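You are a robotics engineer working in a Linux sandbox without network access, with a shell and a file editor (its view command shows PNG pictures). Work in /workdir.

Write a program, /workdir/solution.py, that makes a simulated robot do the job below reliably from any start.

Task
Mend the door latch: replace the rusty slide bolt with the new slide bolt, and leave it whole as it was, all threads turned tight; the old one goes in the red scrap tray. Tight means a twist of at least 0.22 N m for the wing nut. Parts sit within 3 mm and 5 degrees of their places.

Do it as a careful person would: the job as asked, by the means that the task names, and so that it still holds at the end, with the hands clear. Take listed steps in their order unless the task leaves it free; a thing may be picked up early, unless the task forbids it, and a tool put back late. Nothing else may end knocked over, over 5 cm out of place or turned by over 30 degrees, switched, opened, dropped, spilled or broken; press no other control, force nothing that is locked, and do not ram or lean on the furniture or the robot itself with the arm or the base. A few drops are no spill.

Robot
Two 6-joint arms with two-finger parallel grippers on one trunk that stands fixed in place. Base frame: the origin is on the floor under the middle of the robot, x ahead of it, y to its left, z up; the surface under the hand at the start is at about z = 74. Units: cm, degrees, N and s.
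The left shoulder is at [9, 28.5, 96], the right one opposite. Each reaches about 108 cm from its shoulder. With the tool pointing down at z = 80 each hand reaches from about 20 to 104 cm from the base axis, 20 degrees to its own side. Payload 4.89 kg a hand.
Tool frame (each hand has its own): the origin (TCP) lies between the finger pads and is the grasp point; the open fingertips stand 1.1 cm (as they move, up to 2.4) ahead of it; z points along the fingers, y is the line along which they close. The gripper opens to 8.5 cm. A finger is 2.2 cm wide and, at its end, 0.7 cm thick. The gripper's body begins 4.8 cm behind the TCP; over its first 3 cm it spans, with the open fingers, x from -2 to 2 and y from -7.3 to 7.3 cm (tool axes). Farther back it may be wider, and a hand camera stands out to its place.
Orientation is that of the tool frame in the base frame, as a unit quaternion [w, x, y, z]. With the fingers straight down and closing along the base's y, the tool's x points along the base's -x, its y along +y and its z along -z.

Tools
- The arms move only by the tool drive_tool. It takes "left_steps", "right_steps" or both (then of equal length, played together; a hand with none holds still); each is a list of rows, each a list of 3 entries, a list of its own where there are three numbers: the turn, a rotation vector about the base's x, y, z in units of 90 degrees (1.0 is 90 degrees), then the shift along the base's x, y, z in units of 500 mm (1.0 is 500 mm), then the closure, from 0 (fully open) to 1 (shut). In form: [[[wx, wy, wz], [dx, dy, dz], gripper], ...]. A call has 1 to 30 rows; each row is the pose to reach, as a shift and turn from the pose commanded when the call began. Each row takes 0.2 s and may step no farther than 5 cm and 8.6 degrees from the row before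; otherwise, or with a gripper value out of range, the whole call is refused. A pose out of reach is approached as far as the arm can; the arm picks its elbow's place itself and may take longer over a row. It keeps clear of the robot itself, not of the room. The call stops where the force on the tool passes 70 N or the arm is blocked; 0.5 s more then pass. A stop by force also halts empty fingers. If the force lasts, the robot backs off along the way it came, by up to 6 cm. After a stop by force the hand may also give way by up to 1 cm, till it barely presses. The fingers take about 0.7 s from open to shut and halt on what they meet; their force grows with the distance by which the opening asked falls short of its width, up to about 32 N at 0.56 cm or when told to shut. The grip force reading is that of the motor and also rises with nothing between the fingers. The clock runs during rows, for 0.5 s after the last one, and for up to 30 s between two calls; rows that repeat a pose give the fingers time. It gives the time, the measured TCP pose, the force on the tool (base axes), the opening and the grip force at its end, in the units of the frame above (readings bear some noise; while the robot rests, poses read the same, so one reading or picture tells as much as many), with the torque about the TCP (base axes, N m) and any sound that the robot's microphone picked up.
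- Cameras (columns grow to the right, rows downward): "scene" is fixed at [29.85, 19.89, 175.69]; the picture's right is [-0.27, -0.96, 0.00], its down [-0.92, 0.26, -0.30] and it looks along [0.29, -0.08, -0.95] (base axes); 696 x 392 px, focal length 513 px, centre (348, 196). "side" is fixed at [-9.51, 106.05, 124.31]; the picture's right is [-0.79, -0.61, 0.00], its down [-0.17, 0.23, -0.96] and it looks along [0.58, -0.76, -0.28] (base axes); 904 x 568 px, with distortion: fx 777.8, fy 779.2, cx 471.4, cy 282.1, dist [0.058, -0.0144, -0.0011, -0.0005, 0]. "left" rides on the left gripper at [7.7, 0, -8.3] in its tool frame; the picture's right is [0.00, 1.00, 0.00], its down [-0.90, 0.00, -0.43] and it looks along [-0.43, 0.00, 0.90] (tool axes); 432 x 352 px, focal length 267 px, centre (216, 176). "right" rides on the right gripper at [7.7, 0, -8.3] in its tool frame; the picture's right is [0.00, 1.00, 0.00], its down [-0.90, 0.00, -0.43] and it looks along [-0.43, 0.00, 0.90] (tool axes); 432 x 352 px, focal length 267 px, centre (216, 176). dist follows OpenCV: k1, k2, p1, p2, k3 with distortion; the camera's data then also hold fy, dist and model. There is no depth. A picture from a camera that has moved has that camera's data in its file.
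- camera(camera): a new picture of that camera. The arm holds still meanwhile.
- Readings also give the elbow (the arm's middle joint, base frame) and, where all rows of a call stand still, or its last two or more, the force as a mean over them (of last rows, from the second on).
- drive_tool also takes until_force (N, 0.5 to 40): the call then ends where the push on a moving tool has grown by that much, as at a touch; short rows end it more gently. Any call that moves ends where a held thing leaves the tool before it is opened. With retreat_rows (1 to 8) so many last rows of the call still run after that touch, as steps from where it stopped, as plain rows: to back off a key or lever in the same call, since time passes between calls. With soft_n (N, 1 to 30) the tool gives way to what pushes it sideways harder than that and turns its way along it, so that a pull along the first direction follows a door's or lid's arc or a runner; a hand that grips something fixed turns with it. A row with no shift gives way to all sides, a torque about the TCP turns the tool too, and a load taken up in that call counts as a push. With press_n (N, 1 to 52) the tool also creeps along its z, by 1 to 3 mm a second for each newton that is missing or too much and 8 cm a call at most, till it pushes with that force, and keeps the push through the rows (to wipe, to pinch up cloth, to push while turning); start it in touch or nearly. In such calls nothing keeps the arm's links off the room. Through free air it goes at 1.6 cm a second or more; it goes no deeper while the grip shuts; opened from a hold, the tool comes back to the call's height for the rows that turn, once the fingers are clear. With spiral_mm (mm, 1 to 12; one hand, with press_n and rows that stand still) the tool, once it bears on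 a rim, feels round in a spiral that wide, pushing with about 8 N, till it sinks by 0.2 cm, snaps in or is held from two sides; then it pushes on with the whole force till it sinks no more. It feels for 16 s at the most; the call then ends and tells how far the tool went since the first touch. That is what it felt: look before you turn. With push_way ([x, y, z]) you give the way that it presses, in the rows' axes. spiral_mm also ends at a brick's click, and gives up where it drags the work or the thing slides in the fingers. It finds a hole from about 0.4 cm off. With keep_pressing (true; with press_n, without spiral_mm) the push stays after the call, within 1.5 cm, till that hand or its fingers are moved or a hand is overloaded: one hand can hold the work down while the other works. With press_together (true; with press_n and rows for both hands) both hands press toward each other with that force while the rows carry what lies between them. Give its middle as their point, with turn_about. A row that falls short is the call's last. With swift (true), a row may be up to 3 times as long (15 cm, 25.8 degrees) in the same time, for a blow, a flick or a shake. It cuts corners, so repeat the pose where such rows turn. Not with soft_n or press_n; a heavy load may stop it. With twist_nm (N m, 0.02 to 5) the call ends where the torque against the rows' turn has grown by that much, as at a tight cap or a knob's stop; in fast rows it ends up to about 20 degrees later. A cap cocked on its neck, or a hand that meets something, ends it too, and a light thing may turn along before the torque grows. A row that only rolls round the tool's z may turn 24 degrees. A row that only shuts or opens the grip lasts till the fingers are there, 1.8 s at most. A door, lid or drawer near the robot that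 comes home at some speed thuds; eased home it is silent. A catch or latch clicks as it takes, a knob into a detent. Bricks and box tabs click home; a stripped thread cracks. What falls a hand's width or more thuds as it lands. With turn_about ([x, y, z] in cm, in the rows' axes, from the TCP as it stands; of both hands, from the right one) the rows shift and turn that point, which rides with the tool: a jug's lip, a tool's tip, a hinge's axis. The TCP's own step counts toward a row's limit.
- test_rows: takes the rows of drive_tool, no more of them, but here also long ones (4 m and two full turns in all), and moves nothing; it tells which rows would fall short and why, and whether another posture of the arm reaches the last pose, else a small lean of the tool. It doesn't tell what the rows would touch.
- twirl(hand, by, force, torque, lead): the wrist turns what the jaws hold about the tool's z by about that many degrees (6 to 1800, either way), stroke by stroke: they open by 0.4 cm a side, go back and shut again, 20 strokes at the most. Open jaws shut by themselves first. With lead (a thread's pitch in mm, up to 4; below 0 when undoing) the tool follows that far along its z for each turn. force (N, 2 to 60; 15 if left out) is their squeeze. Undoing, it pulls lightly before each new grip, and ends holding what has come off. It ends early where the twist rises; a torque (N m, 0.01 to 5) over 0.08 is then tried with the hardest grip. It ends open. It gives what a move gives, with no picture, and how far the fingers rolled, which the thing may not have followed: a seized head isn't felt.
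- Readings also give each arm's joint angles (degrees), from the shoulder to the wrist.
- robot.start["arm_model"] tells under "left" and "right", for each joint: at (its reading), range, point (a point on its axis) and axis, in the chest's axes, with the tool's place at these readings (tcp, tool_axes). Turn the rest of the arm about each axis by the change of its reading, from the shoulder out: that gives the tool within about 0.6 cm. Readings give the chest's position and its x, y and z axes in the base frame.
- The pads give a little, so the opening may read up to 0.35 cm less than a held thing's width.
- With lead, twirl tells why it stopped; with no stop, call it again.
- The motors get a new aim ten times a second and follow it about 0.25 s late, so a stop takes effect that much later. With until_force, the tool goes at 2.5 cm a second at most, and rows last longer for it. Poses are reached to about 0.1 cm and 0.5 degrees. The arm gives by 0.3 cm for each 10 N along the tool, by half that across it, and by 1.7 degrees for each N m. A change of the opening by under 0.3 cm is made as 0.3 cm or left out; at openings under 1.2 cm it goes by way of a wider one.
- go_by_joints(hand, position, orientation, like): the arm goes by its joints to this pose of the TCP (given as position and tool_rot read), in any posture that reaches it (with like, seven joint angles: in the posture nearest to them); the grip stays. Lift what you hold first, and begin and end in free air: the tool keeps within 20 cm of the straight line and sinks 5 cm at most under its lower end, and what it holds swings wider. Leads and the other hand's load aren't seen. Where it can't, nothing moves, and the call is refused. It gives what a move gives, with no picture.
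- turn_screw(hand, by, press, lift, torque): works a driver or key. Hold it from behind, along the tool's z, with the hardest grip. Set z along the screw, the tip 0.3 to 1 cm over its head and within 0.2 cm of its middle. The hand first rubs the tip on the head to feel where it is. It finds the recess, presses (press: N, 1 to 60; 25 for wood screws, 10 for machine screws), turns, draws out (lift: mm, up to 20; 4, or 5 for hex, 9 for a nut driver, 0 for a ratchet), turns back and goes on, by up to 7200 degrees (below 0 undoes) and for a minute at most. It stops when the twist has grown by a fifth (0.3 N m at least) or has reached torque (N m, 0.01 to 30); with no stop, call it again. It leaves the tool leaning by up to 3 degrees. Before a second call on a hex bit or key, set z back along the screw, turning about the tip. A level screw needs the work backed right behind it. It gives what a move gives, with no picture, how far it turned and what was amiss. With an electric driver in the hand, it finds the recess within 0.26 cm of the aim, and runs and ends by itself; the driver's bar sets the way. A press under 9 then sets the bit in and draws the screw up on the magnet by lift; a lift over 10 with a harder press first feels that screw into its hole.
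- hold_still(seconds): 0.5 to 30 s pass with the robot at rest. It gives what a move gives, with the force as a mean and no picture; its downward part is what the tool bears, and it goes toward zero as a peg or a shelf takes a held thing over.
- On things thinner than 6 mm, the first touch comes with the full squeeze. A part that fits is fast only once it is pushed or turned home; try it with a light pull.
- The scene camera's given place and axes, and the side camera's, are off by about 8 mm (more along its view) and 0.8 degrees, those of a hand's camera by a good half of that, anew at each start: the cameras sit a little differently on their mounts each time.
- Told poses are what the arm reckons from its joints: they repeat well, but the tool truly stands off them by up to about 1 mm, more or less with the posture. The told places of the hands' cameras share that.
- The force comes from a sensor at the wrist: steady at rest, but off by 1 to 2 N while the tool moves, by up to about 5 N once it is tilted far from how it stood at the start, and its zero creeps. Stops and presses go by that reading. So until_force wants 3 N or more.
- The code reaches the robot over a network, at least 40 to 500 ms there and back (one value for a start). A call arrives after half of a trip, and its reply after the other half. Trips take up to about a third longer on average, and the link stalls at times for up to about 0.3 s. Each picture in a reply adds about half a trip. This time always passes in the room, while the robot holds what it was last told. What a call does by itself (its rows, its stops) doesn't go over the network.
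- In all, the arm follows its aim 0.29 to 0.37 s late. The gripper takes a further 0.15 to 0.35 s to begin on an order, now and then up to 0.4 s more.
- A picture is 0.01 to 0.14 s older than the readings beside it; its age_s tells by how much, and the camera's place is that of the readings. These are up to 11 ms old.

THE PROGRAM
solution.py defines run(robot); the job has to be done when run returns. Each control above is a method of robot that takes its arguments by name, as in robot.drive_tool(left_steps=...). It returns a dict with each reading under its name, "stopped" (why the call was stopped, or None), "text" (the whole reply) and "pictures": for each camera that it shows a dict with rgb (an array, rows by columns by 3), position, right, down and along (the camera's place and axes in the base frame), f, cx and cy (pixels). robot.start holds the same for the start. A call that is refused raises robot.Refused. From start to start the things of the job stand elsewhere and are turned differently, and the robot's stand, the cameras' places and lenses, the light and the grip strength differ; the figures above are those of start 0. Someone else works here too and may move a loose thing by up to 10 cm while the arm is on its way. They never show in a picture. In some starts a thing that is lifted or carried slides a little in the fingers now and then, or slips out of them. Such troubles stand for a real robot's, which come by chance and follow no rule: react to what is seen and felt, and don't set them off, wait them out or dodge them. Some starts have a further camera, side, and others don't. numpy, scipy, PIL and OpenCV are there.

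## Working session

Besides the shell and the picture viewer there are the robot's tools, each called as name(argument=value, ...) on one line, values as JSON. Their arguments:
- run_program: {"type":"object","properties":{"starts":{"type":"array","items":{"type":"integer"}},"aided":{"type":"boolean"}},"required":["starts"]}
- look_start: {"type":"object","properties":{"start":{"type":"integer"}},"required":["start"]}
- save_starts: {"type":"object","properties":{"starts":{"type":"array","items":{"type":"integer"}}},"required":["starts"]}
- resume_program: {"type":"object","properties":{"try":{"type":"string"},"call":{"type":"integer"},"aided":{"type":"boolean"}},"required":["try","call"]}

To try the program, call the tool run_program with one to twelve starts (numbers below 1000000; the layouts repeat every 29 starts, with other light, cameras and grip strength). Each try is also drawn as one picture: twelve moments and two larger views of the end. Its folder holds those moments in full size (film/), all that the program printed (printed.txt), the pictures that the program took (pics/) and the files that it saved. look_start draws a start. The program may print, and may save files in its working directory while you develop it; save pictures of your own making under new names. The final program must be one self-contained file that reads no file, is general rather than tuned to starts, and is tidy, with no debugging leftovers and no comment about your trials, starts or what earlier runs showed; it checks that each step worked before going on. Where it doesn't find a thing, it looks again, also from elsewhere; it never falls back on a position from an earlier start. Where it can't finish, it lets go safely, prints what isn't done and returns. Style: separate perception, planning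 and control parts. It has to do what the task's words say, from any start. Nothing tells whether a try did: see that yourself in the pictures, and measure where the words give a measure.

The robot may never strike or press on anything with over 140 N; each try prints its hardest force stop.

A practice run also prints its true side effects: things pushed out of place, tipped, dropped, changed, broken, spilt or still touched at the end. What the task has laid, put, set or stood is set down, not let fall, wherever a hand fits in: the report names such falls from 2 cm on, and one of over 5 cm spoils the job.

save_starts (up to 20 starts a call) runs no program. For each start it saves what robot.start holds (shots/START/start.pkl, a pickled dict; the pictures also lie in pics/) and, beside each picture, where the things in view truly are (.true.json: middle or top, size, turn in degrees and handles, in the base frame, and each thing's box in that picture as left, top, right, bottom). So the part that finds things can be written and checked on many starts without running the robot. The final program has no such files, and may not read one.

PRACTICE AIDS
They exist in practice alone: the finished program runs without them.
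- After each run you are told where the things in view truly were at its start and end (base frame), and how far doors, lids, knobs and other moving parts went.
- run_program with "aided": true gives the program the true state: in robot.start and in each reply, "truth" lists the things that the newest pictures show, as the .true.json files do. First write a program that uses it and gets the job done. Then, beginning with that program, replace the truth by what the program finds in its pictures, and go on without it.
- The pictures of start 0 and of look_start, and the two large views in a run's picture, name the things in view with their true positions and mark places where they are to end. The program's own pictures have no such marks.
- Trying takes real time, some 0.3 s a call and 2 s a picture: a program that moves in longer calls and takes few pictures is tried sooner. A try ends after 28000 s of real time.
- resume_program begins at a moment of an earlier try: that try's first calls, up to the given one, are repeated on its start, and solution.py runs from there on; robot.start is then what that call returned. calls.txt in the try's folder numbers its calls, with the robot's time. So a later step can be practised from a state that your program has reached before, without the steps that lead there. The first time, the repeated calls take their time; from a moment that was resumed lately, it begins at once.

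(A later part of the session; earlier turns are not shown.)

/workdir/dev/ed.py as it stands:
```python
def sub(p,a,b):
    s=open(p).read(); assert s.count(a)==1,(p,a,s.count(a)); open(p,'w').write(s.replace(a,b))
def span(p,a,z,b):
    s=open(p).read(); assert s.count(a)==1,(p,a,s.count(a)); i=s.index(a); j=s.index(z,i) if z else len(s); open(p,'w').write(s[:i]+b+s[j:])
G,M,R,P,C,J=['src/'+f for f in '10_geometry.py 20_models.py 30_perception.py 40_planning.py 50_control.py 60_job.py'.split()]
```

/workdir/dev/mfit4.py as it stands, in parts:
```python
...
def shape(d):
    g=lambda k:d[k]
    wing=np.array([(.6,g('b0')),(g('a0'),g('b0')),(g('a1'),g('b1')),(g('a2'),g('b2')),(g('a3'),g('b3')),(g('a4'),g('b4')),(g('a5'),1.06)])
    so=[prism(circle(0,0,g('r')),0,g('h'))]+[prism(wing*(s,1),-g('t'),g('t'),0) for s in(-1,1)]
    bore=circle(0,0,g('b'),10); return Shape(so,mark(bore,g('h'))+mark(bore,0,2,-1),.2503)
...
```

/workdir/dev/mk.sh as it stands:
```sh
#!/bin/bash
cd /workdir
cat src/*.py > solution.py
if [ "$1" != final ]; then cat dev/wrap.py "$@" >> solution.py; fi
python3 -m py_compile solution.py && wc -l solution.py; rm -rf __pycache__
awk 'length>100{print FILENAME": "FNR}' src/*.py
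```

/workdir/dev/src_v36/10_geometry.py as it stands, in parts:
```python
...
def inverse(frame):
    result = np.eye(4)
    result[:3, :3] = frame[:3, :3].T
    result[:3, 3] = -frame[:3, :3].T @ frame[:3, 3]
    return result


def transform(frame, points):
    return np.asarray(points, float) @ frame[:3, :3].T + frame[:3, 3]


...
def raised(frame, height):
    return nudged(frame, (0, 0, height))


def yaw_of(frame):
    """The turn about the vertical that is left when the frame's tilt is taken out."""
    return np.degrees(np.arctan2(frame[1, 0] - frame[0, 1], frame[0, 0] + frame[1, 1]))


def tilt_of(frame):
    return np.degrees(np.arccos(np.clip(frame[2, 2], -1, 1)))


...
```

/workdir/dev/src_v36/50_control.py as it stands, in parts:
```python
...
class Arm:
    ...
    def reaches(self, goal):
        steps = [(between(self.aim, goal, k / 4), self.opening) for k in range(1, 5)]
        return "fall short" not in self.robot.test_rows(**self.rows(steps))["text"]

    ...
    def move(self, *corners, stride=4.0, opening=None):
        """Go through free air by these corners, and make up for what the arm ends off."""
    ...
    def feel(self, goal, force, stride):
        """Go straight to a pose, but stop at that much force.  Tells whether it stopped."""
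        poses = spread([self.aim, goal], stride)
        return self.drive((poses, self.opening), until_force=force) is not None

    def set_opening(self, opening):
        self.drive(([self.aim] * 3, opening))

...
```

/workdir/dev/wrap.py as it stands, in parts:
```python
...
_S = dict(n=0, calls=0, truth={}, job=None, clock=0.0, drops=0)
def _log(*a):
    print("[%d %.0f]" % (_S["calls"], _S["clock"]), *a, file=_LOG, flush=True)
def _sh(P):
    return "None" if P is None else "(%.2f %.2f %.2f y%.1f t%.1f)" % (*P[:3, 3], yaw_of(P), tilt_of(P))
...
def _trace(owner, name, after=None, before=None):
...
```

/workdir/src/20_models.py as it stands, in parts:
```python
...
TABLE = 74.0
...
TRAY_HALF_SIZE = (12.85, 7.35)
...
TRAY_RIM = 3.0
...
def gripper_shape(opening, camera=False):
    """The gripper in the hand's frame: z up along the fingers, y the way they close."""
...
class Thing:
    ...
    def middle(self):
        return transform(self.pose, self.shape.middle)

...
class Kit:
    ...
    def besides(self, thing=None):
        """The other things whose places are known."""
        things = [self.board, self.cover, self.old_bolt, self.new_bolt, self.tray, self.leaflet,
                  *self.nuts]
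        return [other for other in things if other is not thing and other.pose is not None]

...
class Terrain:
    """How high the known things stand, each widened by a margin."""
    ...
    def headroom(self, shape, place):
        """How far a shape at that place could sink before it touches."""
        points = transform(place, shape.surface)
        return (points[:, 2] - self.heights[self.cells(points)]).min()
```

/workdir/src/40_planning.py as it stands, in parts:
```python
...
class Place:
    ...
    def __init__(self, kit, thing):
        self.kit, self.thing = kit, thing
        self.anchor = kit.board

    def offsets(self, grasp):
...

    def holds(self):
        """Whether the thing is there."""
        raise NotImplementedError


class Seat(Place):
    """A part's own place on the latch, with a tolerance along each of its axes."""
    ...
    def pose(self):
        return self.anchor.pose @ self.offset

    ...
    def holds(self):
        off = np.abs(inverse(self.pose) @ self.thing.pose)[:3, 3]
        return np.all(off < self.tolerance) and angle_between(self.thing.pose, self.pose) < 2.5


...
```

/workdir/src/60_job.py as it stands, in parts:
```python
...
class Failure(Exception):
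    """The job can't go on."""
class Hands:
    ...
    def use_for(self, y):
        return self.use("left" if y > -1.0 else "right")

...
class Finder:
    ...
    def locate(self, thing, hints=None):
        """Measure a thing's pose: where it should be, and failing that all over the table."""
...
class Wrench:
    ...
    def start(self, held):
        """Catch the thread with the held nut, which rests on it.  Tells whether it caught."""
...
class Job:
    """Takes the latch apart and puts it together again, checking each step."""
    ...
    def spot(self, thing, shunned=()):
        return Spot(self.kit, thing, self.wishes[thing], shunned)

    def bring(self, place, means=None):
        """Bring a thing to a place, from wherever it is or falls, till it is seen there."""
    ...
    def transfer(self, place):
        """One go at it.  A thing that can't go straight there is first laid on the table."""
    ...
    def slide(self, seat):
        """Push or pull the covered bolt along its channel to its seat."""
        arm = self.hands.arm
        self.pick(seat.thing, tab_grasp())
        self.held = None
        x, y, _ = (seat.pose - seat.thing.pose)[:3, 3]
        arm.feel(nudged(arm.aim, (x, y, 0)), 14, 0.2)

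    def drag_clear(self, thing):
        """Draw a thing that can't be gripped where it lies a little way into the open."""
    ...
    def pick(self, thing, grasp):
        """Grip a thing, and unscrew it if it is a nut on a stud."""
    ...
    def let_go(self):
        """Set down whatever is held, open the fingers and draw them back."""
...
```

run_program(starts=[533,600,601,602,603,604,605,606,607,608,609,610], aided=true)

```text
start 533: the program ran to its end; ended at 2178 s after 1298 calls; force stops 0; side effects: none; picture: runs/032_start533/film.png
truly, at the start (base frame, cm): new slide bolt middle [67.6, 31.0, 76.0], turned 39.0 degrees; latch cover middle [79.5, 10.0, 78.7], turned -90.0 degrees; wing nut middle [75.1, 10.0, 78.8], turned -90.0 degrees; wing nut middle [83.9, 10.0, 78.8], turned -90.0 degrees; rusty slide bolt middle [79.5, 10.8, 78.6], turned -90.0 degrees; red scrap tray top [80.5, -17.5, 74.4], turned -90.0 degrees; red scrap tray middle [80.5, -17.5, 75.5], turned -90.0 degrees
truly, at the end (base frame, cm): new slide bolt middle [79.5, 10.7, 78.6], turned -90.0 degrees; latch cover middle [79.5, 10.0, 78.8], turned -90.0 degrees; wing nut middle [57.5, -4.1, 75.1], turned -87.0 degrees; wing nut middle [64.5, -4.1, 75.1], turned 93.0 degrees; rusty slide bolt middle [80.3, -17.4, 76.4], turned 0.0 degrees; red scrap tray top [80.5, -17.5, 74.4], turned -90.0 degrees
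rusty bolt: it slipped in the fingers
rusty bolt: it slipped in the fingers
rusty bolt: it slipped in the fingers
new bolt: it slipped in the fingers
new bolt: it slipped in the fingers
new bolt: it slipped in the fingers
new bolt: it is no longer where it was
new bolt: it slipped in the fingers
new bolt: it slipped in the fingers
cover: it slipped in the fingers
cover: it slipped in the fingers
cover: it slipped in the fingers
cover: it slipped in the fingers
Stopped: harness done.  Not done: falls.
calls 1298 clock 2178.1 pics 288

start 600: the program ran to its end; ended at 2018 s after 1264 calls; force stops 0; side effects: none; picture: runs/032_start600/film.png
truly, at the start (base frame, cm): new slide bolt middle [53.4, 28.0, 76.0], turned 31.0 degrees; latch cover middle [64.5, 5.0, 78.7], turned -90.0 degrees; wing nut middle [60.1, 5.0, 78.8], turned -90.0 degrees; wing nut middle [68.9, 5.0, 78.8], turned -90.0 degrees; rusty slide bolt middle [64.5, 5.8, 78.6], turned -90.0 degrees; red scrap tray top [65.5, -22.5, 74.4], turned -90.0 degrees; red scrap tray middle [65.5, -22.5, 75.5], turned -90.0 degrees; leaflet middle [90.6, 15.6, 87.3], turned -92.0 degrees
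truly, at the end (base frame, cm): new slide bolt middle [64.6, 5.7, 78.6], turned -90.0 degrees; latch cover middle [64.5, 5.0, 78.8], turned -90.0 degrees; wing nut middle [42.4, -9.1, 75.1], turned 93.0 degrees; wing nut middle [49.6, -9.0, 75.1], turned -48.0 degrees; rusty slide bolt middle [65.8, -22.4, 76.4], turned -180.0 degrees; red scrap tray top [65.5, -22.5, 74.4], turned -90.0 degrees
rusty bolt: it slipped in the fingers
rusty bolt: it slipped in the fingers
rusty bolt: it slipped in the fingers
new bolt: it slipped in the fingers
new bolt: it slipped in the fingers
new bolt: it slipped in the fingers
new bolt: it slipped in the fingers
new bolt: it slipped in the fingers
new bolt: it slipped in the fingers
cover: it slipped in the fingers
cover: it slipped in the fingers
cover: it slipped in the fingers
Stopped: harness done.  Not done: falls.
calls 1264 clock 2017.9 pics 283

start 601: the program ran to its end; ended at 2168 s after 1282 calls; force stops 0; side effects: none; picture: runs/032_start601/film.png
truly, at the start (base frame, cm): new slide bolt middle [37.0, 25.8, 76.0], turned -24.0 degrees; latch cover middle [64.5, 10.0, 78.7], turned -90.0 degrees; wing nut middle [60.1, 10.0, 78.8], turned -90.0 degrees; wing nut middle [68.9, 10.0, 78.8], turned -90.0 degrees; rusty slide bolt middle [64.5, 10.8, 78.6], turned -90.0 degrees; red scrap tray top [65.5, -17.5, 74.4], turned -90.0 degrees; red scrap tray middle [65.5, -17.5, 75.5], turned -90.0 degrees
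truly, at the end (base frame, cm): new slide bolt middle [64.5, 10.8, 78.6], turned -90.0 degrees; latch cover middle [64.5, 10.0, 78.8], turned -90.0 degrees; wing nut middle [42.5, -4.0, 75.1], turned -45.0 degrees; wing nut middle [49.5, -4.1, 75.1], turned -88.0 degrees; rusty slide bolt middle [65.8, -17.3, 76.4], turned 0.0 degrees; red scrap tray top [65.5, -17.5, 74.4], turned -90.0 degrees
rusty bolt: it slipped in the fingers
rusty bolt: it slipped in the fingers
rusty bolt: it slipped in the fingers
new bolt: it is no longer where it was
new bolt: it slipped in the fingers
new bolt: it slipped in the fingers
new bolt: it slipped in the fingers
new bolt: it slipped in the fingers
new bolt: it slipped in the fingers
new bolt: it slipped in the fingers
cover: it slipped in the fingers
cover: it slipped in the fingers
cover: it slipped in the fingers
Stopped: harness done.  Not done: falls.
calls 1282 clock 2167.7 pics 287

start 602: the program ran to its end; ended at 1928 s after 1221 calls; force stops 0; side effects: none; picture: runs/032_start602/film.png
truly, at the start (base frame, cm): new slide bolt middle [73.2, 24.5, 76.0], turned 176.0 degrees; latch cover middle [64.5, -5.0, 78.7], turned -90.0 degrees; wing nut middle [60.1, -5.0, 78.8], turned -90.0 degrees; wing nut middle [68.9, -5.0, 78.8], turned -90.0 degrees; rusty slide bolt middle [64.5, -4.2, 78.6], turned -90.0 degrees; red scrap tray top [65.5, -32.5, 74.4], turned -90.0 degrees; red scrap tray middle [65.5, -32.5, 75.5], turned -90.0 degrees; leaflet middle [90.6, -7.2, 87.3], turned -89.0 degrees
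truly, at the end (base frame, cm): new slide bolt middle [64.5, -4.3, 78.6], turned -91.0 degrees; latch cover middle [64.5, -5.1, 78.8], turned -90.0 degrees; wing nut middle [42.5, -19.0, 75.1], turned -85.0 degrees; wing nut middle [49.5, -19.0, 75.1], turned -88.0 degrees; rusty slide bolt middle [63.1, -30.1, 76.4], turned -9.0 degrees; red scrap tray top [65.5, -32.5, 74.4], turned -90.0 degrees; red scrap tray middle [65.5, -32.5, 75.5], turned -90.0 degrees
rusty bolt: it slipped in the fingers
rusty bolt: it slipped in the fingers
rusty bolt: it slipped in the fingers
new bolt: it slipped in the fingers
new bolt: it slipped in the fingers
new bolt: it slipped in the fingers
new bolt: it slipped in the fingers
new bolt: it slipped in the fingers
new bolt: it slipped in the fingers
cover: it slipped in the fingers
cover: it slipped in the fingers
cover: it slipped in the fingers
Stopped: harness done.  Not done: falls.
calls 1221 clock 1928.1 pics 270

start 603: the program ran to its end; ended at 2427 s after 1343 calls; force stops 0; side effects: none; picture: runs/032_start603/film.png
truly, at the start (base frame, cm): new slide bolt middle [54.0, 26.0, 76.0], turned 80.0 degrees; latch cover middle [69.5, 0.0, 78.7], turned -90.0 degrees; wing nut middle [65.1, 0.0, 78.8], turned -90.0 degrees; wing nut middle [73.9, 0.0, 78.8], turned -90.0 degrees; rusty slide bolt middle [69.5, 0.8, 78.6], turned -90.0 degrees; red scrap tray top [70.5, -27.5, 74.4], turned -90.0 degrees; red scrap tray middle [70.5, -27.5, 75.5], turned -90.0 degrees; leaflet middle [92.3, 8.3, 87.3], turned -86.0 degrees
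truly, at the end (base frame, cm): new slide bolt middle [69.6, 0.6, 78.6], turned -90.0 degrees; latch cover middle [69.5, 0.0, 78.8], turned -90.0 degrees; wing nut middle [47.5, -14.0, 75.1], turned 93.0 degrees; wing nut middle [54.5, -14.0, 75.1], turned 92.0 degrees; rusty slide bolt middle [70.8, -27.5, 76.4], turned -1.0 degrees; red scrap tray top [70.5, -27.5, 74.4], turned -90.0 degrees
cover: it slipped in the fingers
rusty bolt: it slipped in the fingers
rusty bolt: it slipped in the fingers
rusty bolt: it slipped in the fingers
rusty bolt: it slipped in the fingers
rusty bolt: it slipped in the fingers
new bolt: it slipped in the fingers
new bolt: it slipped in the fingers
new bolt: it slipped in the fingers
new bolt: it slipped in the fingers
new bolt: it is no longer where it was
new bolt: it slipped in the fingers
new bolt: it slipped in the fingers
cover: it slipped in the fingers
cover: it slipped in the fingers
cover: it slipped in the fingers
Stopped: harness done.  Not done: falls.
calls 1343 clock 2426.9 pics 301

start 604: the program ran to its end; ended at 2089 s after 1306 calls; force stops 0; side effects: none; picture: runs/032_start604/film.png
truly, at the start (base frame, cm): new slide bolt middle [55.9, 21.3, 76.0], turned 38.0 degrees; latch cover middle [74.5, 0.0, 78.7], turned -90.0 degrees; wing nut middle [70.1, 0.0, 78.8], turned -90.0 degrees; wing nut middle [78.9, 0.0, 78.8], turned -90.0 degrees; rusty slide bolt middle [74.5, 0.8, 78.6], turned -90.0 degrees; red scrap tray top [75.5, -27.5, 74.4], turned -90.0 degrees; red scrap tray middle [75.5, -27.5, 75.5], turned -90.0 degrees; leaflet middle [96.9, 6.2, 87.3], turned -78.0 degrees
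truly, at the end (base frame, cm): new slide bolt middle [74.5, 0.6, 78.6], turned -90.0 degrees; latch cover middle [74.5, 0.0, 78.8], turned -90.0 degrees; wing nut middle [52.6, -14.0, 75.1], turned 95.0 degrees; wing nut middle [59.6, -14.0, 75.1], turned 93.0 degrees; rusty slide bolt middle [75.8, -27.7, 76.4], turned 180.0 degrees; red scrap tray top [75.5, -27.5, 74.4], turned -90.0 degrees
rusty bolt: it slipped in the fingers
rusty bolt: it slipped in the fingers
rusty bolt: it slipped in the fingers
rusty bolt: it slipped in the fingers
rusty bolt: it slipped in the fingers
new bolt: it slipped in the fingers
new bolt: it slipped in the fingers
new bolt: it slipped in the fingers
new bolt: it slipped in the fingers
new bolt: it slipped in the fingers
cover: it slipped in the fingers
cover: it slipped in the fingers
cover: it slipped in the fingers
Stopped: harness done.  Not done: falls.
calls 1306 clock 2089.1 pics 295

start 605: the program ran to its end; ended at 2114 s after 1303 calls; force stops 0; side effects: none; picture: runs/032_start605/film.png
truly, at the start (base frame, cm): new slide bolt middle [69.6, 39.6, 76.0], turned 30.0 degrees; latch cover middle [74.5, 0.0, 78.7], turned -90.0 degrees; wing nut middle [70.1, 0.0, 78.8], turned -90.0 degrees; wing nut middle [78.9, 0.0, 78.8], turned -90.0 degrees; rusty slide bolt middle [74.5, 0.8, 78.6], turned -90.0 degrees; red scrap tray top [75.5, -27.5, 74.4], turned -90.0 degrees; red scrap tray middle [75.5, -27.5, 75.5], turned -90.0 degrees; leaflet middle [97.4, 5.9, 87.3], turned -78.0 degrees
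truly, at the end (base frame, cm): new slide bolt middle [74.4, 0.6, 78.6], turned -90.0 degrees; latch cover middle [74.5, 0.0, 78.8], turned -90.0 degrees; wing nut middle [52.4, -13.9, 75.1], turned 94.0 degrees; wing nut middle [59.5, -14.0, 75.1], turned 91.0 degrees; rusty slide bolt middle [75.4, -27.4, 76.4], turned -180.0 degrees; red scrap tray top [75.5, -27.5, 74.4], turned -90.0 degrees
rusty bolt: it slipped in the fingers
rusty bolt: it slipped in the fingers
rusty bolt: it slipped in the fingers
new bolt: it slipped in the fingers
new bolt: it slipped in the fingers
new bolt: it slipped in the fingers
new bolt: it slipped in the fingers
new bolt: it slipped in the fingers
cover: it slipped in the fingers
cover: it slipped in the fingers
cover: it slipped in the fingers
Stopped: harness done.  Not done: falls.
calls 1303 clock 2114.1 pics 287

start 606: the program ran to its end; ended at 2306 s after 1361 calls; force stops 0; side effects: none; picture: runs/032_start606/film.png
truly, at the start (base frame, cm): new slide bolt middle [62.9, 37.9, 76.0], turned -137.0 degrees; latch cover middle [69.5, 10.0, 78.7], turned -90.0 degrees; wing nut middle [65.1, 10.0, 78.8], turned -90.0 degrees; wing nut middle [73.9, 10.0, 78.8], turned -90.0 degrees; rusty slide bolt middle [69.5, 10.8, 78.6], turned -90.0 degrees; red scrap tray top [70.5, -17.5, 74.4], turned -90.0 degrees; red scrap tray middle [70.5, -17.5, 75.5], turned -90.0 degrees
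truly, at the end (base frame, cm): new slide bolt middle [69.6, 10.7, 78.6], turned -90.0 degrees; latch cover middle [69.5, 10.0, 78.8], turned -90.0 degrees; wing nut middle [47.5, -4.0, 75.1], turned 93.0 degrees; wing nut middle [54.5, -4.1, 75.1], turned -86.0 degrees; rusty slide bolt middle [70.7, -17.4, 76.4], turned 0.0 degrees; red scrap tray top [70.5, -17.5, 74.4], turned -90.0 degrees
rusty bolt: it slipped in the fingers
rusty bolt: it slipped in the fingers
rusty bolt: it slipped in the fingers
new bolt: it slipped in the fingers
new bolt: it slipped in the fingers
new bolt: it slipped in the fingers
new bolt: it slipped in the fingers
new bolt: it slipped in the fingers
new bolt: it slipped in the fingers
new bolt: it slipped in the fingers
new bolt: it slipped in the fingers
cover: it slipped in the fingers
cover: it slipped in the fingers
cover: it slipped in the fingers
Stopped: harness done.  Not done: falls.
calls 1361 clock 2306.2 pics 306

start 607: the program ran to its end; ended at 2278 s after 1507 calls; force stops 0; side effects: none; picture: runs/032_start607/film.png
truly, at the start (base frame, cm): new slide bolt middle [54.6, 16.6, 76.0], turned -159.0 degrees; latch cover middle [69.5, -5.0, 78.7], turned -90.0 degrees; wing nut middle [65.1, -5.0, 78.8], turned -90.0 degrees; wing nut middle [73.9, -5.0, 78.8], turned -90.0 degrees; rusty slide bolt middle [69.5, -4.2, 78.6], turned -90.0 degrees; red scrap tray top [70.5, -32.5, 74.4], turned -90.0 degrees; red scrap tray middle [70.5, -32.5, 75.5], turned -90.0 degrees
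truly, at the end (base frame, cm): new slide bolt middle [69.6, -4.3, 78.6], turned -90.0 degrees; latch cover middle [69.6, -5.0, 78.8], turned -90.0 degrees; wing nut middle [47.5, -19.0, 75.1], turned -90.0 degrees; wing nut middle [54.5, -18.9, 75.1], turned 91.0 degrees; rusty slide bolt middle [70.7, -32.4, 76.4], turned 180.0 degrees; red scrap tray top [70.5, -32.5, 74.4], turned -90.0 degrees
wing nut: it slipped in the fingers
rusty bolt: it slipped in the fingers
rusty bolt: it slipped in the fingers
rusty bolt: it slipped in the fingers
rusty bolt: it slipped in the fingers
rusty bolt: it slipped in the fingers
new bolt: it slipped in the fingers
new bolt: it slipped in the fingers
new bolt: it slipped in the fingers
new bolt: it slipped in the fingers
new bolt: it slipped in the fingers
new bolt: it slipped in the fingers
cover: it slipped in the fingers
cover: it slipped in the fingers
cover: it slipped in the fingers
cover: it slipped in the fingers
Stopped: harness done.  Not done: falls.
calls 1507 clock 2278.3 pics 337

start 608: the program ran to its end; ended at 2262 s after 1286 calls; force stops 0; side effects: none; picture: runs/032_start608/film.png
truly, at the start (base frame, cm): new slide bolt middle [48.5, 12.9, 76.0], turned -138.0 degrees; latch cover middle [64.5, -5.0, 78.7], turned -90.0 degrees; wing nut middle [60.1, -5.0, 78.8], turned -90.0 degrees; wing nut middle [68.9, -5.0, 78.8], turned -90.0 degrees; rusty slide bolt middle [64.5, -4.2, 78.6], turned -90.0 degrees; red scrap tray top [65.5, -32.5, 74.4], turned -90.0 degrees; leaflet middle [91.5, 2.2, 87.3], turned -93.0 degrees; red scrap tray middle [65.5, -32.5, 75.5], turned -90.0 degrees
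truly, at the end (base frame, cm): new slide bolt middle [64.5, -4.3, 78.6], turned -90.0 degrees; latch cover middle [64.6, -5.0, 78.8], turned -90.0 degrees; wing nut middle [42.6, -19.0, 75.1], turned 94.0 degrees; wing nut middle [49.6, -19.1, 75.1], turned -89.0 degrees; rusty slide bolt middle [65.7, -32.6, 76.4], turned 0.0 degrees; red scrap tray top [65.5, -32.5, 74.4], turned -90.0 degrees; red scrap tray middle [65.5, -32.5, 75.5], turned -90.0 degrees
rusty bolt: it slipped in the fingers
rusty bolt: it slipped in the fingers
rusty bolt: it slipped in the fingers
new bolt: it slipped in the fingers
new bolt: it is no longer where it was
new bolt: it slipped in the fingers
new bolt: it slipped in the fingers
new bolt: it slipped in the fingers
new bolt: it slipped in the fingers
new bolt: it slipped in the fingers
new bolt: it slipped in the fingers
cover: it slipped in the fingers
cover: it slipped in the fingers
cover: it slipped in the fingers
Stopped: harness done.  Not done: falls.
calls 1286 clock 2262.2 pics 287

start 609: the program ran to its end; ended at 1852 s after 1240 calls; force stops 0; side effects: none; picture: runs/032_start609/film.png
truly, at the start (base frame, cm): new slide bolt middle [57.8, 30.5, 76.0], turned -159.0 degrees; latch cover middle [69.5, 10.0, 78.7], turned -90.0 degrees; wing nut middle [65.1, 10.0, 78.8], turned -90.0 degrees; wing nut middle [73.9, 10.0, 78.8], turned -90.0 degrees; rusty slide bolt middle [69.5, 10.8, 78.6], turned -90.0 degrees; red scrap tray top [70.5, -17.5, 74.4], turned -90.0 degrees; red scrap tray middle [70.5, -17.5, 75.5], turned -90.0 degrees
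truly, at the end (base frame, cm): new slide bolt middle [69.6, 10.7, 78.6], turned -90.0 degrees; latch cover middle [69.6, 10.0, 78.8], turned -90.0 degrees; wing nut middle [47.5, -4.0, 75.1], turned 94.0 degrees; wing nut middle [54.6, -4.1, 75.1], turned 93.0 degrees; rusty slide bolt middle [67.6, -16.0, 77.7], turned -176.0 degrees; red scrap tray top [70.5, -17.5, 74.4], turned -90.0 degrees
rusty bolt: it slipped in the fingers
rusty bolt: it slipped in the fingers
rusty bolt: it slipped in the fingers
new bolt: it slipped in the fingers
new bolt: it slipped in the fingers
new bolt: it slipped in the fingers
new bolt: it slipped in the fingers
new bolt: it slipped in the fingers
new bolt: it slipped in the fingers
cover: it slipped in the fingers
cover: it slipped in the fingers
cover: it slipped in the fingers
Stopped: harness done.  Not done: falls.
calls 1240 clock 1851.5 pics 277

start 610: the program ran to its end; ended at 1985 s after 1330 calls; force stops 0; side effects: none; picture: runs/032_start610/film.png
truly, at the start (base frame, cm): new slide bolt middle [73.1, 25.3, 76.0], turned -78.0 degrees; latch cover middle [74.5, -5.0, 78.7], turned -90.0 degrees; wing nut middle [70.1, -5.0, 78.8], turned -90.0 degrees; wing nut middle [78.9, -5.0, 78.8], turned -90.0 degrees; rusty slide bolt middle [74.5, -4.2, 78.6], turned -90.0 degrees; red scrap tray top [75.5, -32.5, 74.4], turned -90.0 degrees; red scrap tray middle [75.5, -32.5, 75.5], turned -90.0 degrees
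truly, at the end (base frame, cm): new slide bolt middle [74.6, -4.3, 78.6], turned -90.0 degrees; latch cover middle [74.5, -4.9, 78.8], turned -90.0 degrees; wing nut middle [52.6, -18.9, 75.1], turned 92.0 degrees; wing nut middle [59.6, -19.0, 75.1], turned -87.0 degrees; rusty slide bolt middle [75.3, -32.3, 76.4], turned -180.0 degrees; red scrap tray top [75.5, -32.5, 74.4], turned -90.0 degrees
rusty bolt: it slipped in the fingers
rusty bolt: it slipped in the fingers
rusty bolt: it slipped in the fingers
new bolt: it slipped in the fingers
new bolt: it slipped in the fingers
new bolt: it slipped in the fingers
new bolt: it slipped in the fingers
new bolt: it slipped in the fingers
cover: it slipped in the fingers
cover: it slipped in the fingers
cover: it slipped in the fingers
Stopped: harness done.  Not done: falls.
calls 1330 clock 1985.3 pics 291
```

```bash
cd /workdir && dev/mk.sh final && python3 dev/fb.py 032 | cut -c1-330
```

```text
1782 solution.py
== runs/032_start533
 * [238 490] rusty !put:SLIP @(77,3,4.3 t6) Sc:g0.4/t0 @(80,-17,0.4 t0) OK 131
 * [351 674] rusty !put:SLIP @(77,-14,1.8 t8) OK 79
 * [455 862] rusty !put:SLIP @(77,-2,4.6 t0) Sc:g0.4/t0 @(80,-17,0.4 t0) OK 131
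 * [528 977] new b !put:SLIP @(77,11,3.5 t0) Se:g0.4/t0 @(80,11,2.6 t0) OK 102
 * [616 1116] new b !put:SLIP @(69,18,1.7 t90) Sp:g0.6/t32 @(60,30,0.0 t0) Se:g0.4/t0 @(80,11,2.6 t0) OK 144
 * [733 1306] new b !put:SLIP @(69,19,1.7 t90) Sp:g0.6/t32 @(58,30,1.7 t90) Sp:g0.6/t31 !pick:GONE @(64,37,1.8 t98) Sp:g0.6/t32 @(60,30,0.0 t0) Se:g0.4/t0 @(80,11,2.6 t0) OK 214
 * [894 1565] new b !put:SLIP @(78,11,3.2 t21) Sp:g0.4/t0 @(60,30,0.0 t0) Se:g0.4/t0 @(80,11,2.6 t0) OK 134
 * [1009 1745] new b !put:SLIP @(77,11,3.5 t1) Se:g0.4/t0 @(80,11,2.6 t0) OK 91
 * [1067 1840] cover !put:SLIP @(67,8,1.8 t14) Sp:g3.2/t0 @(61,10,0.0 t0) Se:g3.2/t0 @(80,10,3.4 t0) OK 122
 * [1148 1958] cover !put:SLIP @(68,8,1.8 t15) Sp:g3.2/t0 @(60,10,0.0 t0) OK 81
 * [1206 2038] cover !put:SLIP @(70,10,2.7 t26) Sp:g3.2/t0 !put:SLIP @(68,10,1.8 t16) Sp:g3.2/t0 @(60,10,0.0 t0) Se:g3.2/t0 @(80,10,3.4 t0) OK 156
== runs/032_start600
 * [234 463] rusty !put:SLIP @(64,3,3.0 t15) Sc:g0.4/t0 @(65,-22,0.4 t0) OK 137
 * [351 650] rusty !put:SLIP @(64,4,3.1 t17) Sc:g0.4/t0 @(66,-23,0.4 t0) OK 118
 * [462 818] rusty !put:SLIP @(62,-12,3.8 t12) Sc:g0.4/t0 @(66,-22,0.4 t0) OK 117
 * [535 920] new b !put:SLIP @(62,6,3.5 t0) Se:g0.4/t0 @(65,6,2.6 t0) OK 97
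 * [623 1058] new b !put:SLIP @(60,7,4.7 t13) Sp:g0.4/t0 @(45,25,0.0 t0) Se:g0.4/t0 @(65,6,2.6 t0) OK 123
 * [734 1228] new b !put:SLIP @(57,20,2.8 t16) Sp:g0.4/t0 !put:SLIP @(51,22,0.0 t0) Se:g0.4/t0 @(64,6,2.6 t0) OK 127
 * [849 1396] new b !put:SLIP @(53,15,1.6 t92) Sp:g0.6/t31 @(43,25,1.7 t94) Sp:g0.6/t31 @(44,25,0.0 t0) Se:g0.4/t0 @(65,6,2.6 t0) OK 194
 * [989 1633] new b !put:SLIP @(46,28,0.0 t0) Se:g0.4/t0 @(65,6,2.6 t0) OK 83
 * [1047 1714] cover !put:SLIP @(55,4,2.6 t26) Sp:g3.2/t0 @(45,5,0.0 t0) Se:g3.2/t0 @(64,5,3.4 t0) OK 109
 * [1128 1823] cover !put:SLIP @(64,5,3.4 t0) Sp:g3.2/t0 @(45,5,0.0 t0) OK 97
 * [1198 1921] cover !put:SLIP @(54,5,2.5 t25) Sp:g3.2/t0 @(45,5,0.0 t0) Se:g3.2/t0 @(65,5,3.4 t0) OK 111
== runs/032_start601
 * [233 487] rusty !put:SLIP @(62,1,4.4 t18) Sc:g0.4/t0 @(65,-17,0.4 t0) OK 154
 * [350 693] rusty !put:SLIP @(63,1,4.5 t7) Sc:g0.4/t0 @(65,-17,0.4 t0) OK 127
 * [461 869] rusty !put:SLIP @(62,2,4.8 t2) Sc:g0.4/t0 @(66,-17,0.4 t0) OK 122
 * [554 1005] new b !put:SLIP @(53,14,0.0 t0) Se:g0.4/t0 @(64,11,2.6 t0) OK 124
 * [643 1156] new b !put:SLIP @(61,12,4.4 t18) Sp:g0.4/t0 @(45,30,0.0 t0) Se:g0.4/t0 @(64,11,2.6 t0) OK 168
 * [782 1378] new b !put:SLIP @(60,13,4.4 t12) Sp:g0.4/t0 @(45,30,0.0 t0) Se:g0.4/t0 @(65,11,2.6 t0) OK 152
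 * [905 1580] new b !put:SLIP @(58,15,3.1 t12) Sp:g0.4/t0 !put:SLIP @(58,15,3.2 t13) Sp:g0.4/t0 @(45,30,0.0 t0) Se:g0.4/t0 @(65,11,2.6 t0) OK 168
 * [1041 1794] new b !put:SLIP @(62,11,3.5 t0) Se:g0.4/t0 @(64,11,2.6 t0) OK 99
 * [1099 1894] cover !put:SLIP @(53,9,1.8 t17) Sp:g3.2/t0 @(46,10,0.0 t0) Se:g3.2/t0 @(65,10,3.4 t0) OK 124
 * [1180 2016] cover !put:SLIP @(54,10,1.9 t18) Sp:g3.2/t0 @(45,10,0.0 t0) OK 85
 * [1238 2099] cover !put:SLIP @(46,10,0.0 t0) Se:g3.2/t0 @(64,10,3.4 t0) OK 84
== runs/032_start602
 * [237 448] rusty !put:SLIP @(64,-7,3.1 t15) Sc:g0.4/t0 @(65,-32,0.4 t0) OK 113
 * [346 614] rusty !put:SLIP @(63,-10,4.9 t35) Sc:g0.4/t0 @(65,-32,0.4 t0) OK 149
 * [467 815] rusty !put:SLIP @(63,-30,0.4 t0) OK 74
 * [510 879] new b !put:SLIP @(62,5,2.7 t4) Se:g0.4/t0 @(65,-4,2.6 t0) OK 101
 * [602 1017] new b !put:SLIP @(53,5,1.6 t92) Sp:g0.6/t31 @(44,15,0.0 t0) Se:g0.4/t0 @(64,-4,2.6 t0) OK 149
 * [723 1213] new b !put:SLIP @(59,-1,3.8 t57) Sp:g0.4/t0 @(44,15,0.0 t0) Se:g0.4/t0 @(64,-4,2.6 t0) OK 162
 * [856 1424] new b !put:SLIP @(52,5,0.3 t6) Sp:g0.4/t0 @(44,15,0.0 t0) Se:g0.4/t0 @(64,-4,2.6 t0) OK 128
 * [971 1599] new b !put:SLIP @(53,3,0.0 t0) Se:g0.4/t0 !put:SLIP @(65,-4,2.6 t0) OK 97
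 * [1039 1694] cover !put:SLIP @(51,-5,1.5 t14) Sp:g3.2/t0 @(45,-5,0.0 t0) Se:g3.2/t0 @(64,-5,3.4 t0) OK 102
 * [1120 1797] cover !put:SLIP @(53,-6,1.8 t15) Sp:g3.2/t0 @(45,-5,0.0 t0) OK 72
 * [1178 1867] cover !put:SLIP @(47,-5,0.0 t0) Se:g3.2/t0 @(65,-5,3.4 t0) OK 74
== runs/032_start603
 * [260 560] rusty !put:SLIP @(68,1,3.4 t0) Sc:g0.4/t0 !put:SLIP @(68,1,3.5 t0) Sc:g0.4/t0 !put:SLIP @(68,1,3.4 t0) Sc:g0.4/t0 @(71,-27,0.4 t0) OK 244
 * [436 859] rusty !put:SLIP @(68,1,3.4 t0) Sc:g0.4/t0 @(71,-27,0.4 t0) OK 143
 * [547 1060] rusty !put:SLIP @(67,-15,4.0 t41) Sc:g0.4/t0 @(71,-27,0.4 t0) OK 148
 * [620 1192] new b !put:SLIP @(65,5,3.4 t4) Se:g0.4/t0 @(70,1,2.6 t0) OK 108
 * [709 1350] new b !put:SLIP @(66,4,4.3 t12) Sp:g0.4/t0 @(50,20,0.0 t0) Se:g0.4/t0 @(70,1,2.6 t0) OK 147
 * [820 1549] new b !put:SLIP @(59,10,1.6 t90) Sp:g0.6/t32 @(50,20,0.0 t0) Se:g0.4/t0 @(70,1,2.6 t0) OK 174
 * [946 1774] new b !put:SLIP @(57,9,0.0 t0) Se:g0.4/t0 !pick:GONE @(57,17,0.0 t0) Se:g0.4/t0 @(70,1,2.6 t0) OK 123
 * [1054 1947] new b !put:SLIP @(65,3,4.4 t12) Sp:g0.4/t0 @(50,20,0.0 t0) Se:g0.4/t0 !put:SLIP @(50,20,0.0 t0) Se:g0.4/t0 @(70,1,2.6 t0) OK 171
 * [1155 2116] cover !put:SLIP @(54,-0,0.0 t0) Se:g3.2/t0 @(70,-0,3.4 t0) OK 94
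 * [1213 2212] cover !put:SLIP @(69,-1,5.6 t22) Sp:g3.2/t0 @(51,-0,0.0 t0) OK 103
 * [1277 2313] cover !put:SLIP @(58,-0,1.8 t18) Sp:g3.2/t0 @(51,-0,0.0 t0) Se:g3.2/t0 @(70,-0,3.4 t0) OK 132
== runs/032_start604
 * [234 465] rusty !put:SLIP @(72,-22,2.3 t25) Sc:g0.4/t0 @(75,-27,0.4 t0) OK 127
 * [371 688] rusty !put:SLIP @(73,-24,0.4 t0) OK 78
 * [478 863] rusty !put:SLIP @(72,-15,4.2 t12) Sc:g0.4/t0 @(76,-28,0.4 t0) OK 117
 * [551 965] new b !put:SLIP @(70,4,4.1 t34) Sp:g0.4/t0 @(55,20,0.0 t0) Se:g0.4/t0 @(75,1,2.6 t0) OK 125
 * [662 1130] new b !put:SLIP @(64,9,1.8 t100) Sp:g0.6/t32 @(55,20,0.0 t0) Se:g0.4/t0 @(75,1,2.6 t0) OK 144
 * [779 1316] new b !put:SLIP @(64,8,1.6 t90) Sp:g0.6/t32 @(55,20,0.0 t0) Se:g0.4/t0 @(75,1,2.6 t0) OK 133
 * [896 1490] new b !put:SLIP @(71,3,4.5 t21) Sp:g0.4/t0 @(55,20,0.0 t0) Se:g0.4/t0 @(75,1,2.6 t0) OK 123
 * [1007 1655] new b !put:SLIP @(56,20,0.0 t0) Se:g0.4/t0 @(75,1,2.6 t0) OK 142
 * [1095 1795] cover !put:SLIP @(65,-0,2.7 t27) Sp:g3.2/t0 @(56,-0,0.0 t0) Se:g3.2/t0 @(75,-0,3.4 t0) OK 112
 * [1176 1908] cover !put:SLIP @(74,-2,5.3 t20) Sp:g3.2/t0 @(56,0,0.0 t0) OK 86
 * [1240 1993] cover !put:SLIP @(60,-0,1.0 t9) Sp:g3.2/t0 @(56,0,0.0 t0) Se:g3.2/t0 @(75,0,3.4 t0) OK 109
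== runs/032_start605
 * [234 464] rusty !put:SLIP @(75,1,4.2 t96) Sp:g0.6/t32 putFalse Sp:g0.6/t32 @(43,17,0.0 t0) Sc:g0.4/t0 @(76,-27,0.4 t0) OK 215
 * [407 742] rusty !put:SLIP @(72,-24,1.7 t7) Sc:g0.4/t0 @(76,-27,0.4 t0) OK 119
 * [518 930] rusty !put:SLIP @(74,-4,3.0 t14) Sc:g0.4/t0 @(75,-27,0.4 t0) OK 129
 * [591 1040] new b !put:SLIP @(72,2,3.5 t1) Se:g0.4/t0 @(74,1,2.6 t0) OK 98
 * [679 1184] new b !put:SLIP @(64,8,0.0 t0) Sp:g0.4/t0 @(55,20,0.0 t0) Se:g0.4/t0 @(75,1,2.6 t0) OK 120
 * [790 1352] new b !put:SLIP @(63,9,0.0 t0) Se:g0.4/t0 @(74,1,2.6 t0) OK 81
 * [878 1486] new b !put:SLIP @(68,5,3.2 t12) Sp:g0.4/t0 @(55,20,0.0 t0) Se:g0.4/t0 @(74,1,2.6 t0) OK 152
 * [1005 1687] new b !put:SLIP @(68,9,2.9 t6) Sp:g0.4/t0 @(55,20,0.0 t0) Se:g0.4/t0 @(74,1,2.6 t0) OK 133
 * [1098 1822] cover !put:SLIP @(73,-2,5.3 t22) Sp:g3.2/t0 @(56,0,0.0 t0) Se:g3.2/t0 @(74,-0,3.4 t0) OK 118
 * [1179 1938] cover !put:SLIP @(63,-3,2.0 t13) Sp:g3.2/t0 @(55,0,0.0 t0) OK 78
 * [1237 2014] cover !put:SLIP @(65,-1,2.6 t26) Sp:g3.2/t0 @(55,0,0.0 t0) Se:g3.2/t0 @(74,0,3.4 t0) OK 114
== runs/032_start606
 * [233 477] rusty !put:SLIP @(67,-12,2.4 t27) Sc:g0.4/t0 @(71,-18,0.4 t0) OK 127
 * [344 662] rusty !put:SLIP @(67,-12,2.3 t24) Sc:g0.4/t0 @(71,-17,0.4 t0) OK 136
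 * [455 863] rusty !put:SLIP @(69,10,3.2 t18) Sc:g0.4/t0 @(71,-17,0.4 t0) OK 148
 * [534 994] new b !put:SLIP @(65,29,1.9 t11) Sp:g0.4/t0 @(49,30,0.0 t0) Se:g0.4/t0 @(69,11,2.6 t0) OK 149
 * [678 1225] new b !put:SLIP @(59,22,1.1 t41) Sp:g0.4/t0 @(50,30,0.0 t0) Se:g0.4/t0 !put:SLIP @(52,28,0.0 t0) Se:g0.4/t0 @(70,11,2.6 t0) OK 189
 * [858 1516] new b !put:SLIP @(57,20,1.6 t91) Sp:g0.6/t31 @(50,30,0.0 t0) Se:g0.4/t0 @(70,11,2.6 t0) OK 156
 * [979 1717] new b !put:SLIP @(65,14,4.3 t12) Sp:g0.4/t0 @(49,30,0.0 t0) Se:g0.4/t0 @(69,11,2.6 t0) OK 146
 * [1098 1912] new b !put:SLIP @(56,25,1.2 t7) Sp:g0.4/t0 @(49,30,0.0 t0) Se:g0.4/t0 @(70,11,2.6 t0) OK 127
 * [1179 2036] cover !put:SLIP @(60,10,2.6 t26) Sp:g3.2/t0 @(50,10,0.0 t0) Se:g3.2/t0 @(69,10,3.4 t0) OK 120
 * [1260 2157] cover !put:SLIP @(60,10,2.7 t26) Sp:g3.2/t0 @(50,10,0.0 t0) OK 83
 * [1318 2238] cover !put:SLIP @(54,10,0.0 t0) Se:g3.2/t0 @(69,10,3.4 t0) OK 84
== runs/032_start607
 * [258 480] rusty !put:SLIP @(67,-17,4.6 t0) Sc:g0.4/t0 @(71,-32,0.4 t0) OK 108
 * [367 639] rusty !put:SLIP @(67,-14,4.5 t11) Sc:g0.4/t0 !put:SLIP @(67,-22,3.0 t1) Sc:g0.4/t0 @(71,-32,0.4 t0) OK 168
 * [535 886] rusty !put:SLIP @(70,-4,2.6 t0) Sc:g0.4/t0 @(71,-32,0.4 t0) OK 150
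 * [633 1030] new b !put:SLIP @(68,-4,3.6 t1) Se:g0.4/t0 @(70,-4,2.6 t0) OK 89
 * [723 1161] new b !put:SLIP @(64,-1,3.2 t8) Sp:g0.4/t0 @(50,15,0.0 t0) Se:g0.4/t0 @(70,-4,2.6 t0) OK 127
 * [838 1334] new b !put:SLIP @(59,10,1.7 t90) Sp:g0.6/t32 @(50,15,0.0 t0) Se:g0.4/t0 @(69,-4,2.6 t0) OK 151
 * [967 1533] new b !put:SLIP @(60,4,1.1 t42) Sp:g0.4/t0 @(49,15,0.0 t0) Se:g0.4/t0 !put:SLIP @(51,14,0.0 t0) Se:g0.4/t0 @(70,-4,2.6 t0) OK 164
 * [1109 1742] new b !put:SLIP @(66,-3,4.5 t18) Sp:g0.4/t0 @(49,15,0.0 t0) Se:g0.4/t0 @(70,-4,2.6 t0) Se:g0.4/t0 @(70,-4,2.6 t0) OK 205
 * [1252 1946] cover !put:SLIP @(57,-5,1.7 t14) Sp:g3.2/t0 @(51,-5,0.0 t0) Se:g3.2/t0 @(70,-5,3.4 t0) OK 110
 * [1339 2057] cover !put:SLIP @(68,-8,5.0 t18) Sp:g3.2/t0 !put:SLIP @(60,-8,2.6 t26) Sp:g3.2/t0 @(51,-5,0.0 t0) OK 101
 * [1423 2157] cover !put:SLIP @(57,-6,1.7 t14) Sp:g3.2/t0 @(51,-5,0.0 t0) Se:g3.2/t0 @(70,-5,3.4 t0) OK 134
== runs/032_start608
 * [233 487] rusty !put:SLIP @(64,-9,3.0 t14) Sc:g0.4/t0 @(65,-32,0.4 t0) OK 126
 * [342 667] rusty !put:SLIP @(64,-8,3.0 t9) Sc:g0.4/t0 @(65,-32,0.4 t0) OK 152
 * [457 870] rusty !put:SLIP @(63,-22,3.0 t1) Sc:g0.4/t0 @(66,-33,0.4 t0) OK 130
 * [530 992] new b !put:SLIP @(60,-1,3.8 t42) Sp:g0.4/t0 @(44,15,0.0 t0) Se:g0.4/t0 !pick:GONE @(51,14,0.0 t0) Se:g0.4/t0 !put:SLIP @(51,14,0.0 t0) Se:g0.4/t0 @(65,-4,2.6 t0) OK 212
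 * [684 1250] new b !put:SLIP @(57,0,2.9 t0) Se:g0.4/t0 @(65,-4,2.6 t0) OK 122
 * [790 1426] new b !put:SLIP @(59,1,4.1 t12) Sp:g0.4/t0 @(44,15,0.0 t0) Se:g0.4/t0 @(64,-4,2.6 t0) OK 148
 * [905 1632] new b !put:SLIP @(57,-0,2.9 t0) Se:g0.4/t0 @(64,-4,2.6 t0) OK 95
 * [995 1788] new b !put:SLIP @(64,-4,3.1 t14) Sp:g0.4/t0 @(44,15,0.0 t0) Se:g0.4/t0 !put:SLIP @(64,-4,2.6 t0) OK 162
 * [1086 1951] cover !put:SLIP @(46,-5,0.0 t0) Se:g3.2/t0 @(65,-5,3.4 t0) OK 126
 * [1162 2075] cover !put:SLIP @(51,-5,1.4 t13) Sp:g3.2/t0 @(45,-5,0.0 t0) OK 84
 * [1220 2158] cover !put:SLIP @(52,-6,1.6 t16) Sp:g3.2/t0 @(45,-5,0.0 t0) Se:g3.2/t0 @(65,-5,3.4 t0) OK 120
== runs/032_start609
 * [232 435] rusty !put:SLIP @(69,4,3.0 t14) Sc:g0.4/t0 @(70,-17,0.4 t0) OK 121
 * [343 609] rusty !put:SLIP @(68,-6,3.8 t12) Sc:g0.4/t0 @(70,-17,0.4 t0) OK 117
 * [454 775] rusty !put:SLIP @(67,-16,1.7 t8) OK 75
 * [497 830] new b !put:SLIP @(60,26,0.0 t0) Se:g0.4/t0 @(69,11,2.6 t0) OK 78
 * [585 946] new b !put:SLIP @(58,19,0.0 t0) Se:g0.4/t0 @(69,11,2.6 t0) Se:g0.4/t0 @(69,11,2.6 t0) OK 121
 * [725 1141] new b !put:SLIP @(67,12,3.6 t20) Sp:g0.4/t0 @(49,30,0.0 t0) Se:g0.4/t0 @(69,11,2.6 t0) OK 122
 * [836 1307] new b !put:SLIP @(68,11,3.2 t20) Sp:g0.4/t0 @(49,30,0.0 t0) Se:g0.4/t0 @(69,11,2.6 t0) OK 145
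 * [971 1493] new b !put:SLIP @(58,23,0.0 t0) Se:g0.4/t0 @(69,11,2.6 t0) OK 80
 * [1029 1571] cover !put:SLIP @(58,10,1.8 t18) Sp:g3.2/t0 @(50,10,0.0 t0) Se:g3.2/t0 @(69,10,3.4 t0) OK 106
 * [1110 1678] cover !put:SLIP @(57,9,1.7 t15) Sp:g3.2/t0 @(50,10,0.0 t0) OK 72
 * [1168 1749] cover !put:SLIP @(57,10,1.6 t16) Sp:g3.2/t0 @(50,10,0.0 t0) Se:g3.2/t0 @(69,10,3.4 t0) OK 116
== runs/032_start610
 * [233 428] rusty !put:SLIP @(73,-19,4.2 t14) Sc:g0.4/t0 @(75,-32,0.4 t0) OK 111
 * [342 572] rusty !put:SLIP @(73,-4,3.4 t0) Sc:g0.4/t0 @(75,-32,0.4 t0) OK 102
 * [451 727] rusty !put:SLIP @(75,-4,4.2 t96) Sp:g0.6/t31 putFalse Sp:g0.6/t31 @(43,11,0.0 t0) Sc:g0.4/t0 @(75,-32,0.4 t0) OK 195
 * [580 909] new b !put:SLIP @(72,-0,3.6 t7) Sp:g0.4/t0 @(54,15,0.0 t0) Se:g0.4/t0 @(75,-4,2.6 t0) OK 139
 * [699 1089] new b !put:SLIP @(71,-3,4.5 t20) Sp:g0.4/t0 @(54,15,0.0 t0) Se:g0.4/t0 @(75,-4,2.6 t0) OK 129
 * [814 1265] new b !put:SLIP @(69,-0,4.2 t11) Sp:g0.4/t0 @(54,15,0.0 t0) Se:g0.4/t0 @(74,-4,2.6 t0) OK 140
 * [941 1456] new b !put:SLIP @(69,-1,4.3 t12) Sp:g0.4/t0 @(54,15,0.0 t0) Se:g0.4/t0 @(75,-4,2.6 t0) OK 132
 * [1064 1636] new b !put:SLIP @(70,-2,4.5 t13) Sp:g0.4/t0 @(55,15,0.0 t0) Se:g0.4/t0 @(75,-4,2.6 t0) OK 124
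 * [1148 1758] cover !put:SLIP @(58,-5,0.0 t0) Se:g3.2/t0 @(75,-5,3.4 t0) OK 70
 * [1206 1829] cover !put:SLIP @(62,-8,1.6 t16) Sp:g3.2/t0 @(56,-5,0.0 t0) OK 67
 * [1264 1895] cover !put:SLIP @(65,-5,2.5 t25) Sp:g3.2/t0 @(56,-5,0.0 t0) Se:g3.2/t0 @(75,-5,3.4 t0) OK 102
```

```bash
cd /workdir && cat > /tmp/e3.py <<'E'
exec(open('dev/ed.py').read())
sub(P,'''        self.kit, self.thing = kit, thing
        self.anchor = kit.board
''','''        self.kit, self.thing = kit, thing
        self.anchor, self.set_down = kit.board, False
''')
sub(P,'''    def holds(self):
        corners = transform(inverse(self.anchor.pose) @ self.thing.pose, self.thing.shape.corners)
        return np.all(np.abs(corners[:, :2]) < TRAY_HALF_SIZE) and corners[:, 2].min() < 1.0
''','''    def holds(self):
        """The thing has been set down, and lies on the floor rather than on the rim."""
        corners = transform(inverse(self.anchor.pose) @ self.thing.pose, self.thing.shape.corners)
        return (self.set_down and np.all(np.abs(corners[:, :2]) < TRAY_HALF_SIZE)
                and self.thing.middle[2] < TABLE + TRAY_RIM - 0.2)
''')
sub(J,'''                self.held = None
                return True
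            arm.move(raised(arm.aim, 0.9))''','''                self.held, place.set_down = None, True
                return True
            arm.move(raised(arm.aim, 0.9))''')
E
python3 /tmp/e3.py
cat > dev/side.py <<'E'


# ---- practice only: lay the new bolt on its side next to the board or tray ----
def _side(self):
    kit, hands, b = self.kit, self.hands, self.kit.new_bolt
    rng = np.random.default_rng(int(abs(hands.robot.start["left_position"][0]) * 1000) + _SEED)
    while _S["clock"] < _UNTIL:
        T, T2 = Terrain(kit.besides(b), 0.0), Terrain(kit.besides(b), 0.8)
        way = None
        for _ in range(4000):
            yaw = rng.choice([0, 90, 180, -90]) + rng.normal(0, 5); s = rng.choice([-1, 1])
            P = kit.board.pose @ pose(rng.uniform(-16, 2), rng.uniform(-20, 18), 1.58, yaw) @ pose(pitch=90 * s)
            if T.headroom(b.shape, P) < -0.05 or T2.headroom(b.shape, P) > -0.3: continue
            R = P @ pose(1.58 * s) @ pose(pitch=-14 * s) @ pose(-1.58 * s)
            for g in b.grasps:
                h = R @ g.hand
                if tilt_of(g.hand) > 5 or abs(yaw_of(h)) > 100 or abs(yaw_of(b.pose @ g.hand)) > 120: continue
                up = max(0.3 - T2.headroom(gripper_shape(2.0, True), h), 0.2)
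                if up < 3.5 and hands.use_for(P[1, 3] + 4).reaches(raised(h, up)): way = g, raised(h, up)
            if way: break
        g, h = way
        try:
            self.pick(b, g); arm = hands.arm
            arm.move(raised(arm.aim, 12)); top = raised(h, 12)
            arm.move(pose(*top[:3, 3], yaw_of(top)), top); arm.move(raised(h, 2)); arm.feel(h, 4, 0.4)
            b.pose = arm.hand @ self.held; self.held = None
            arm.set_opening(2.0); arm.move(arm.aim @ pose(z=4)); arm.move(raised(arm.aim, 10))
            arm.move(pose(*arm.aim[:3, 3], yaw_of(arm.aim)))
            _log("INJECT", "new bolt", _sh(inverse(kit.board.pose) @ b.pose))
            t = _S["clock"]; b.misses, b.drags = [], []
            if rng.random() < 0.6:
                self.finder.locate(b)
                if tilt_of(b.pose) > 30: self.drag_clear(b)
        except Setback as e:
            _log("harness setback", e); t = _S["clock"]
        self.let_go()
        place = self.spot(b); self.bring(place)
        _log("RECOVERED in %.0f s" % (_S["clock"] - t))
        if not place.set_down:
            self.transfer(place); self.let_go(); self.finder.locate(b)
    raise Failure("harness done")
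Job.steps = lambda self: [("survey", self.finder.survey), ("side", lambda: _side(self))]
_trace(Job, "drag_clear", lambda r, s, th: "DRAG")
_SEED, _UNTIL = 2, 1000
E
dev/mk.sh dev/side.py
```

```text
1927 solution.py
```

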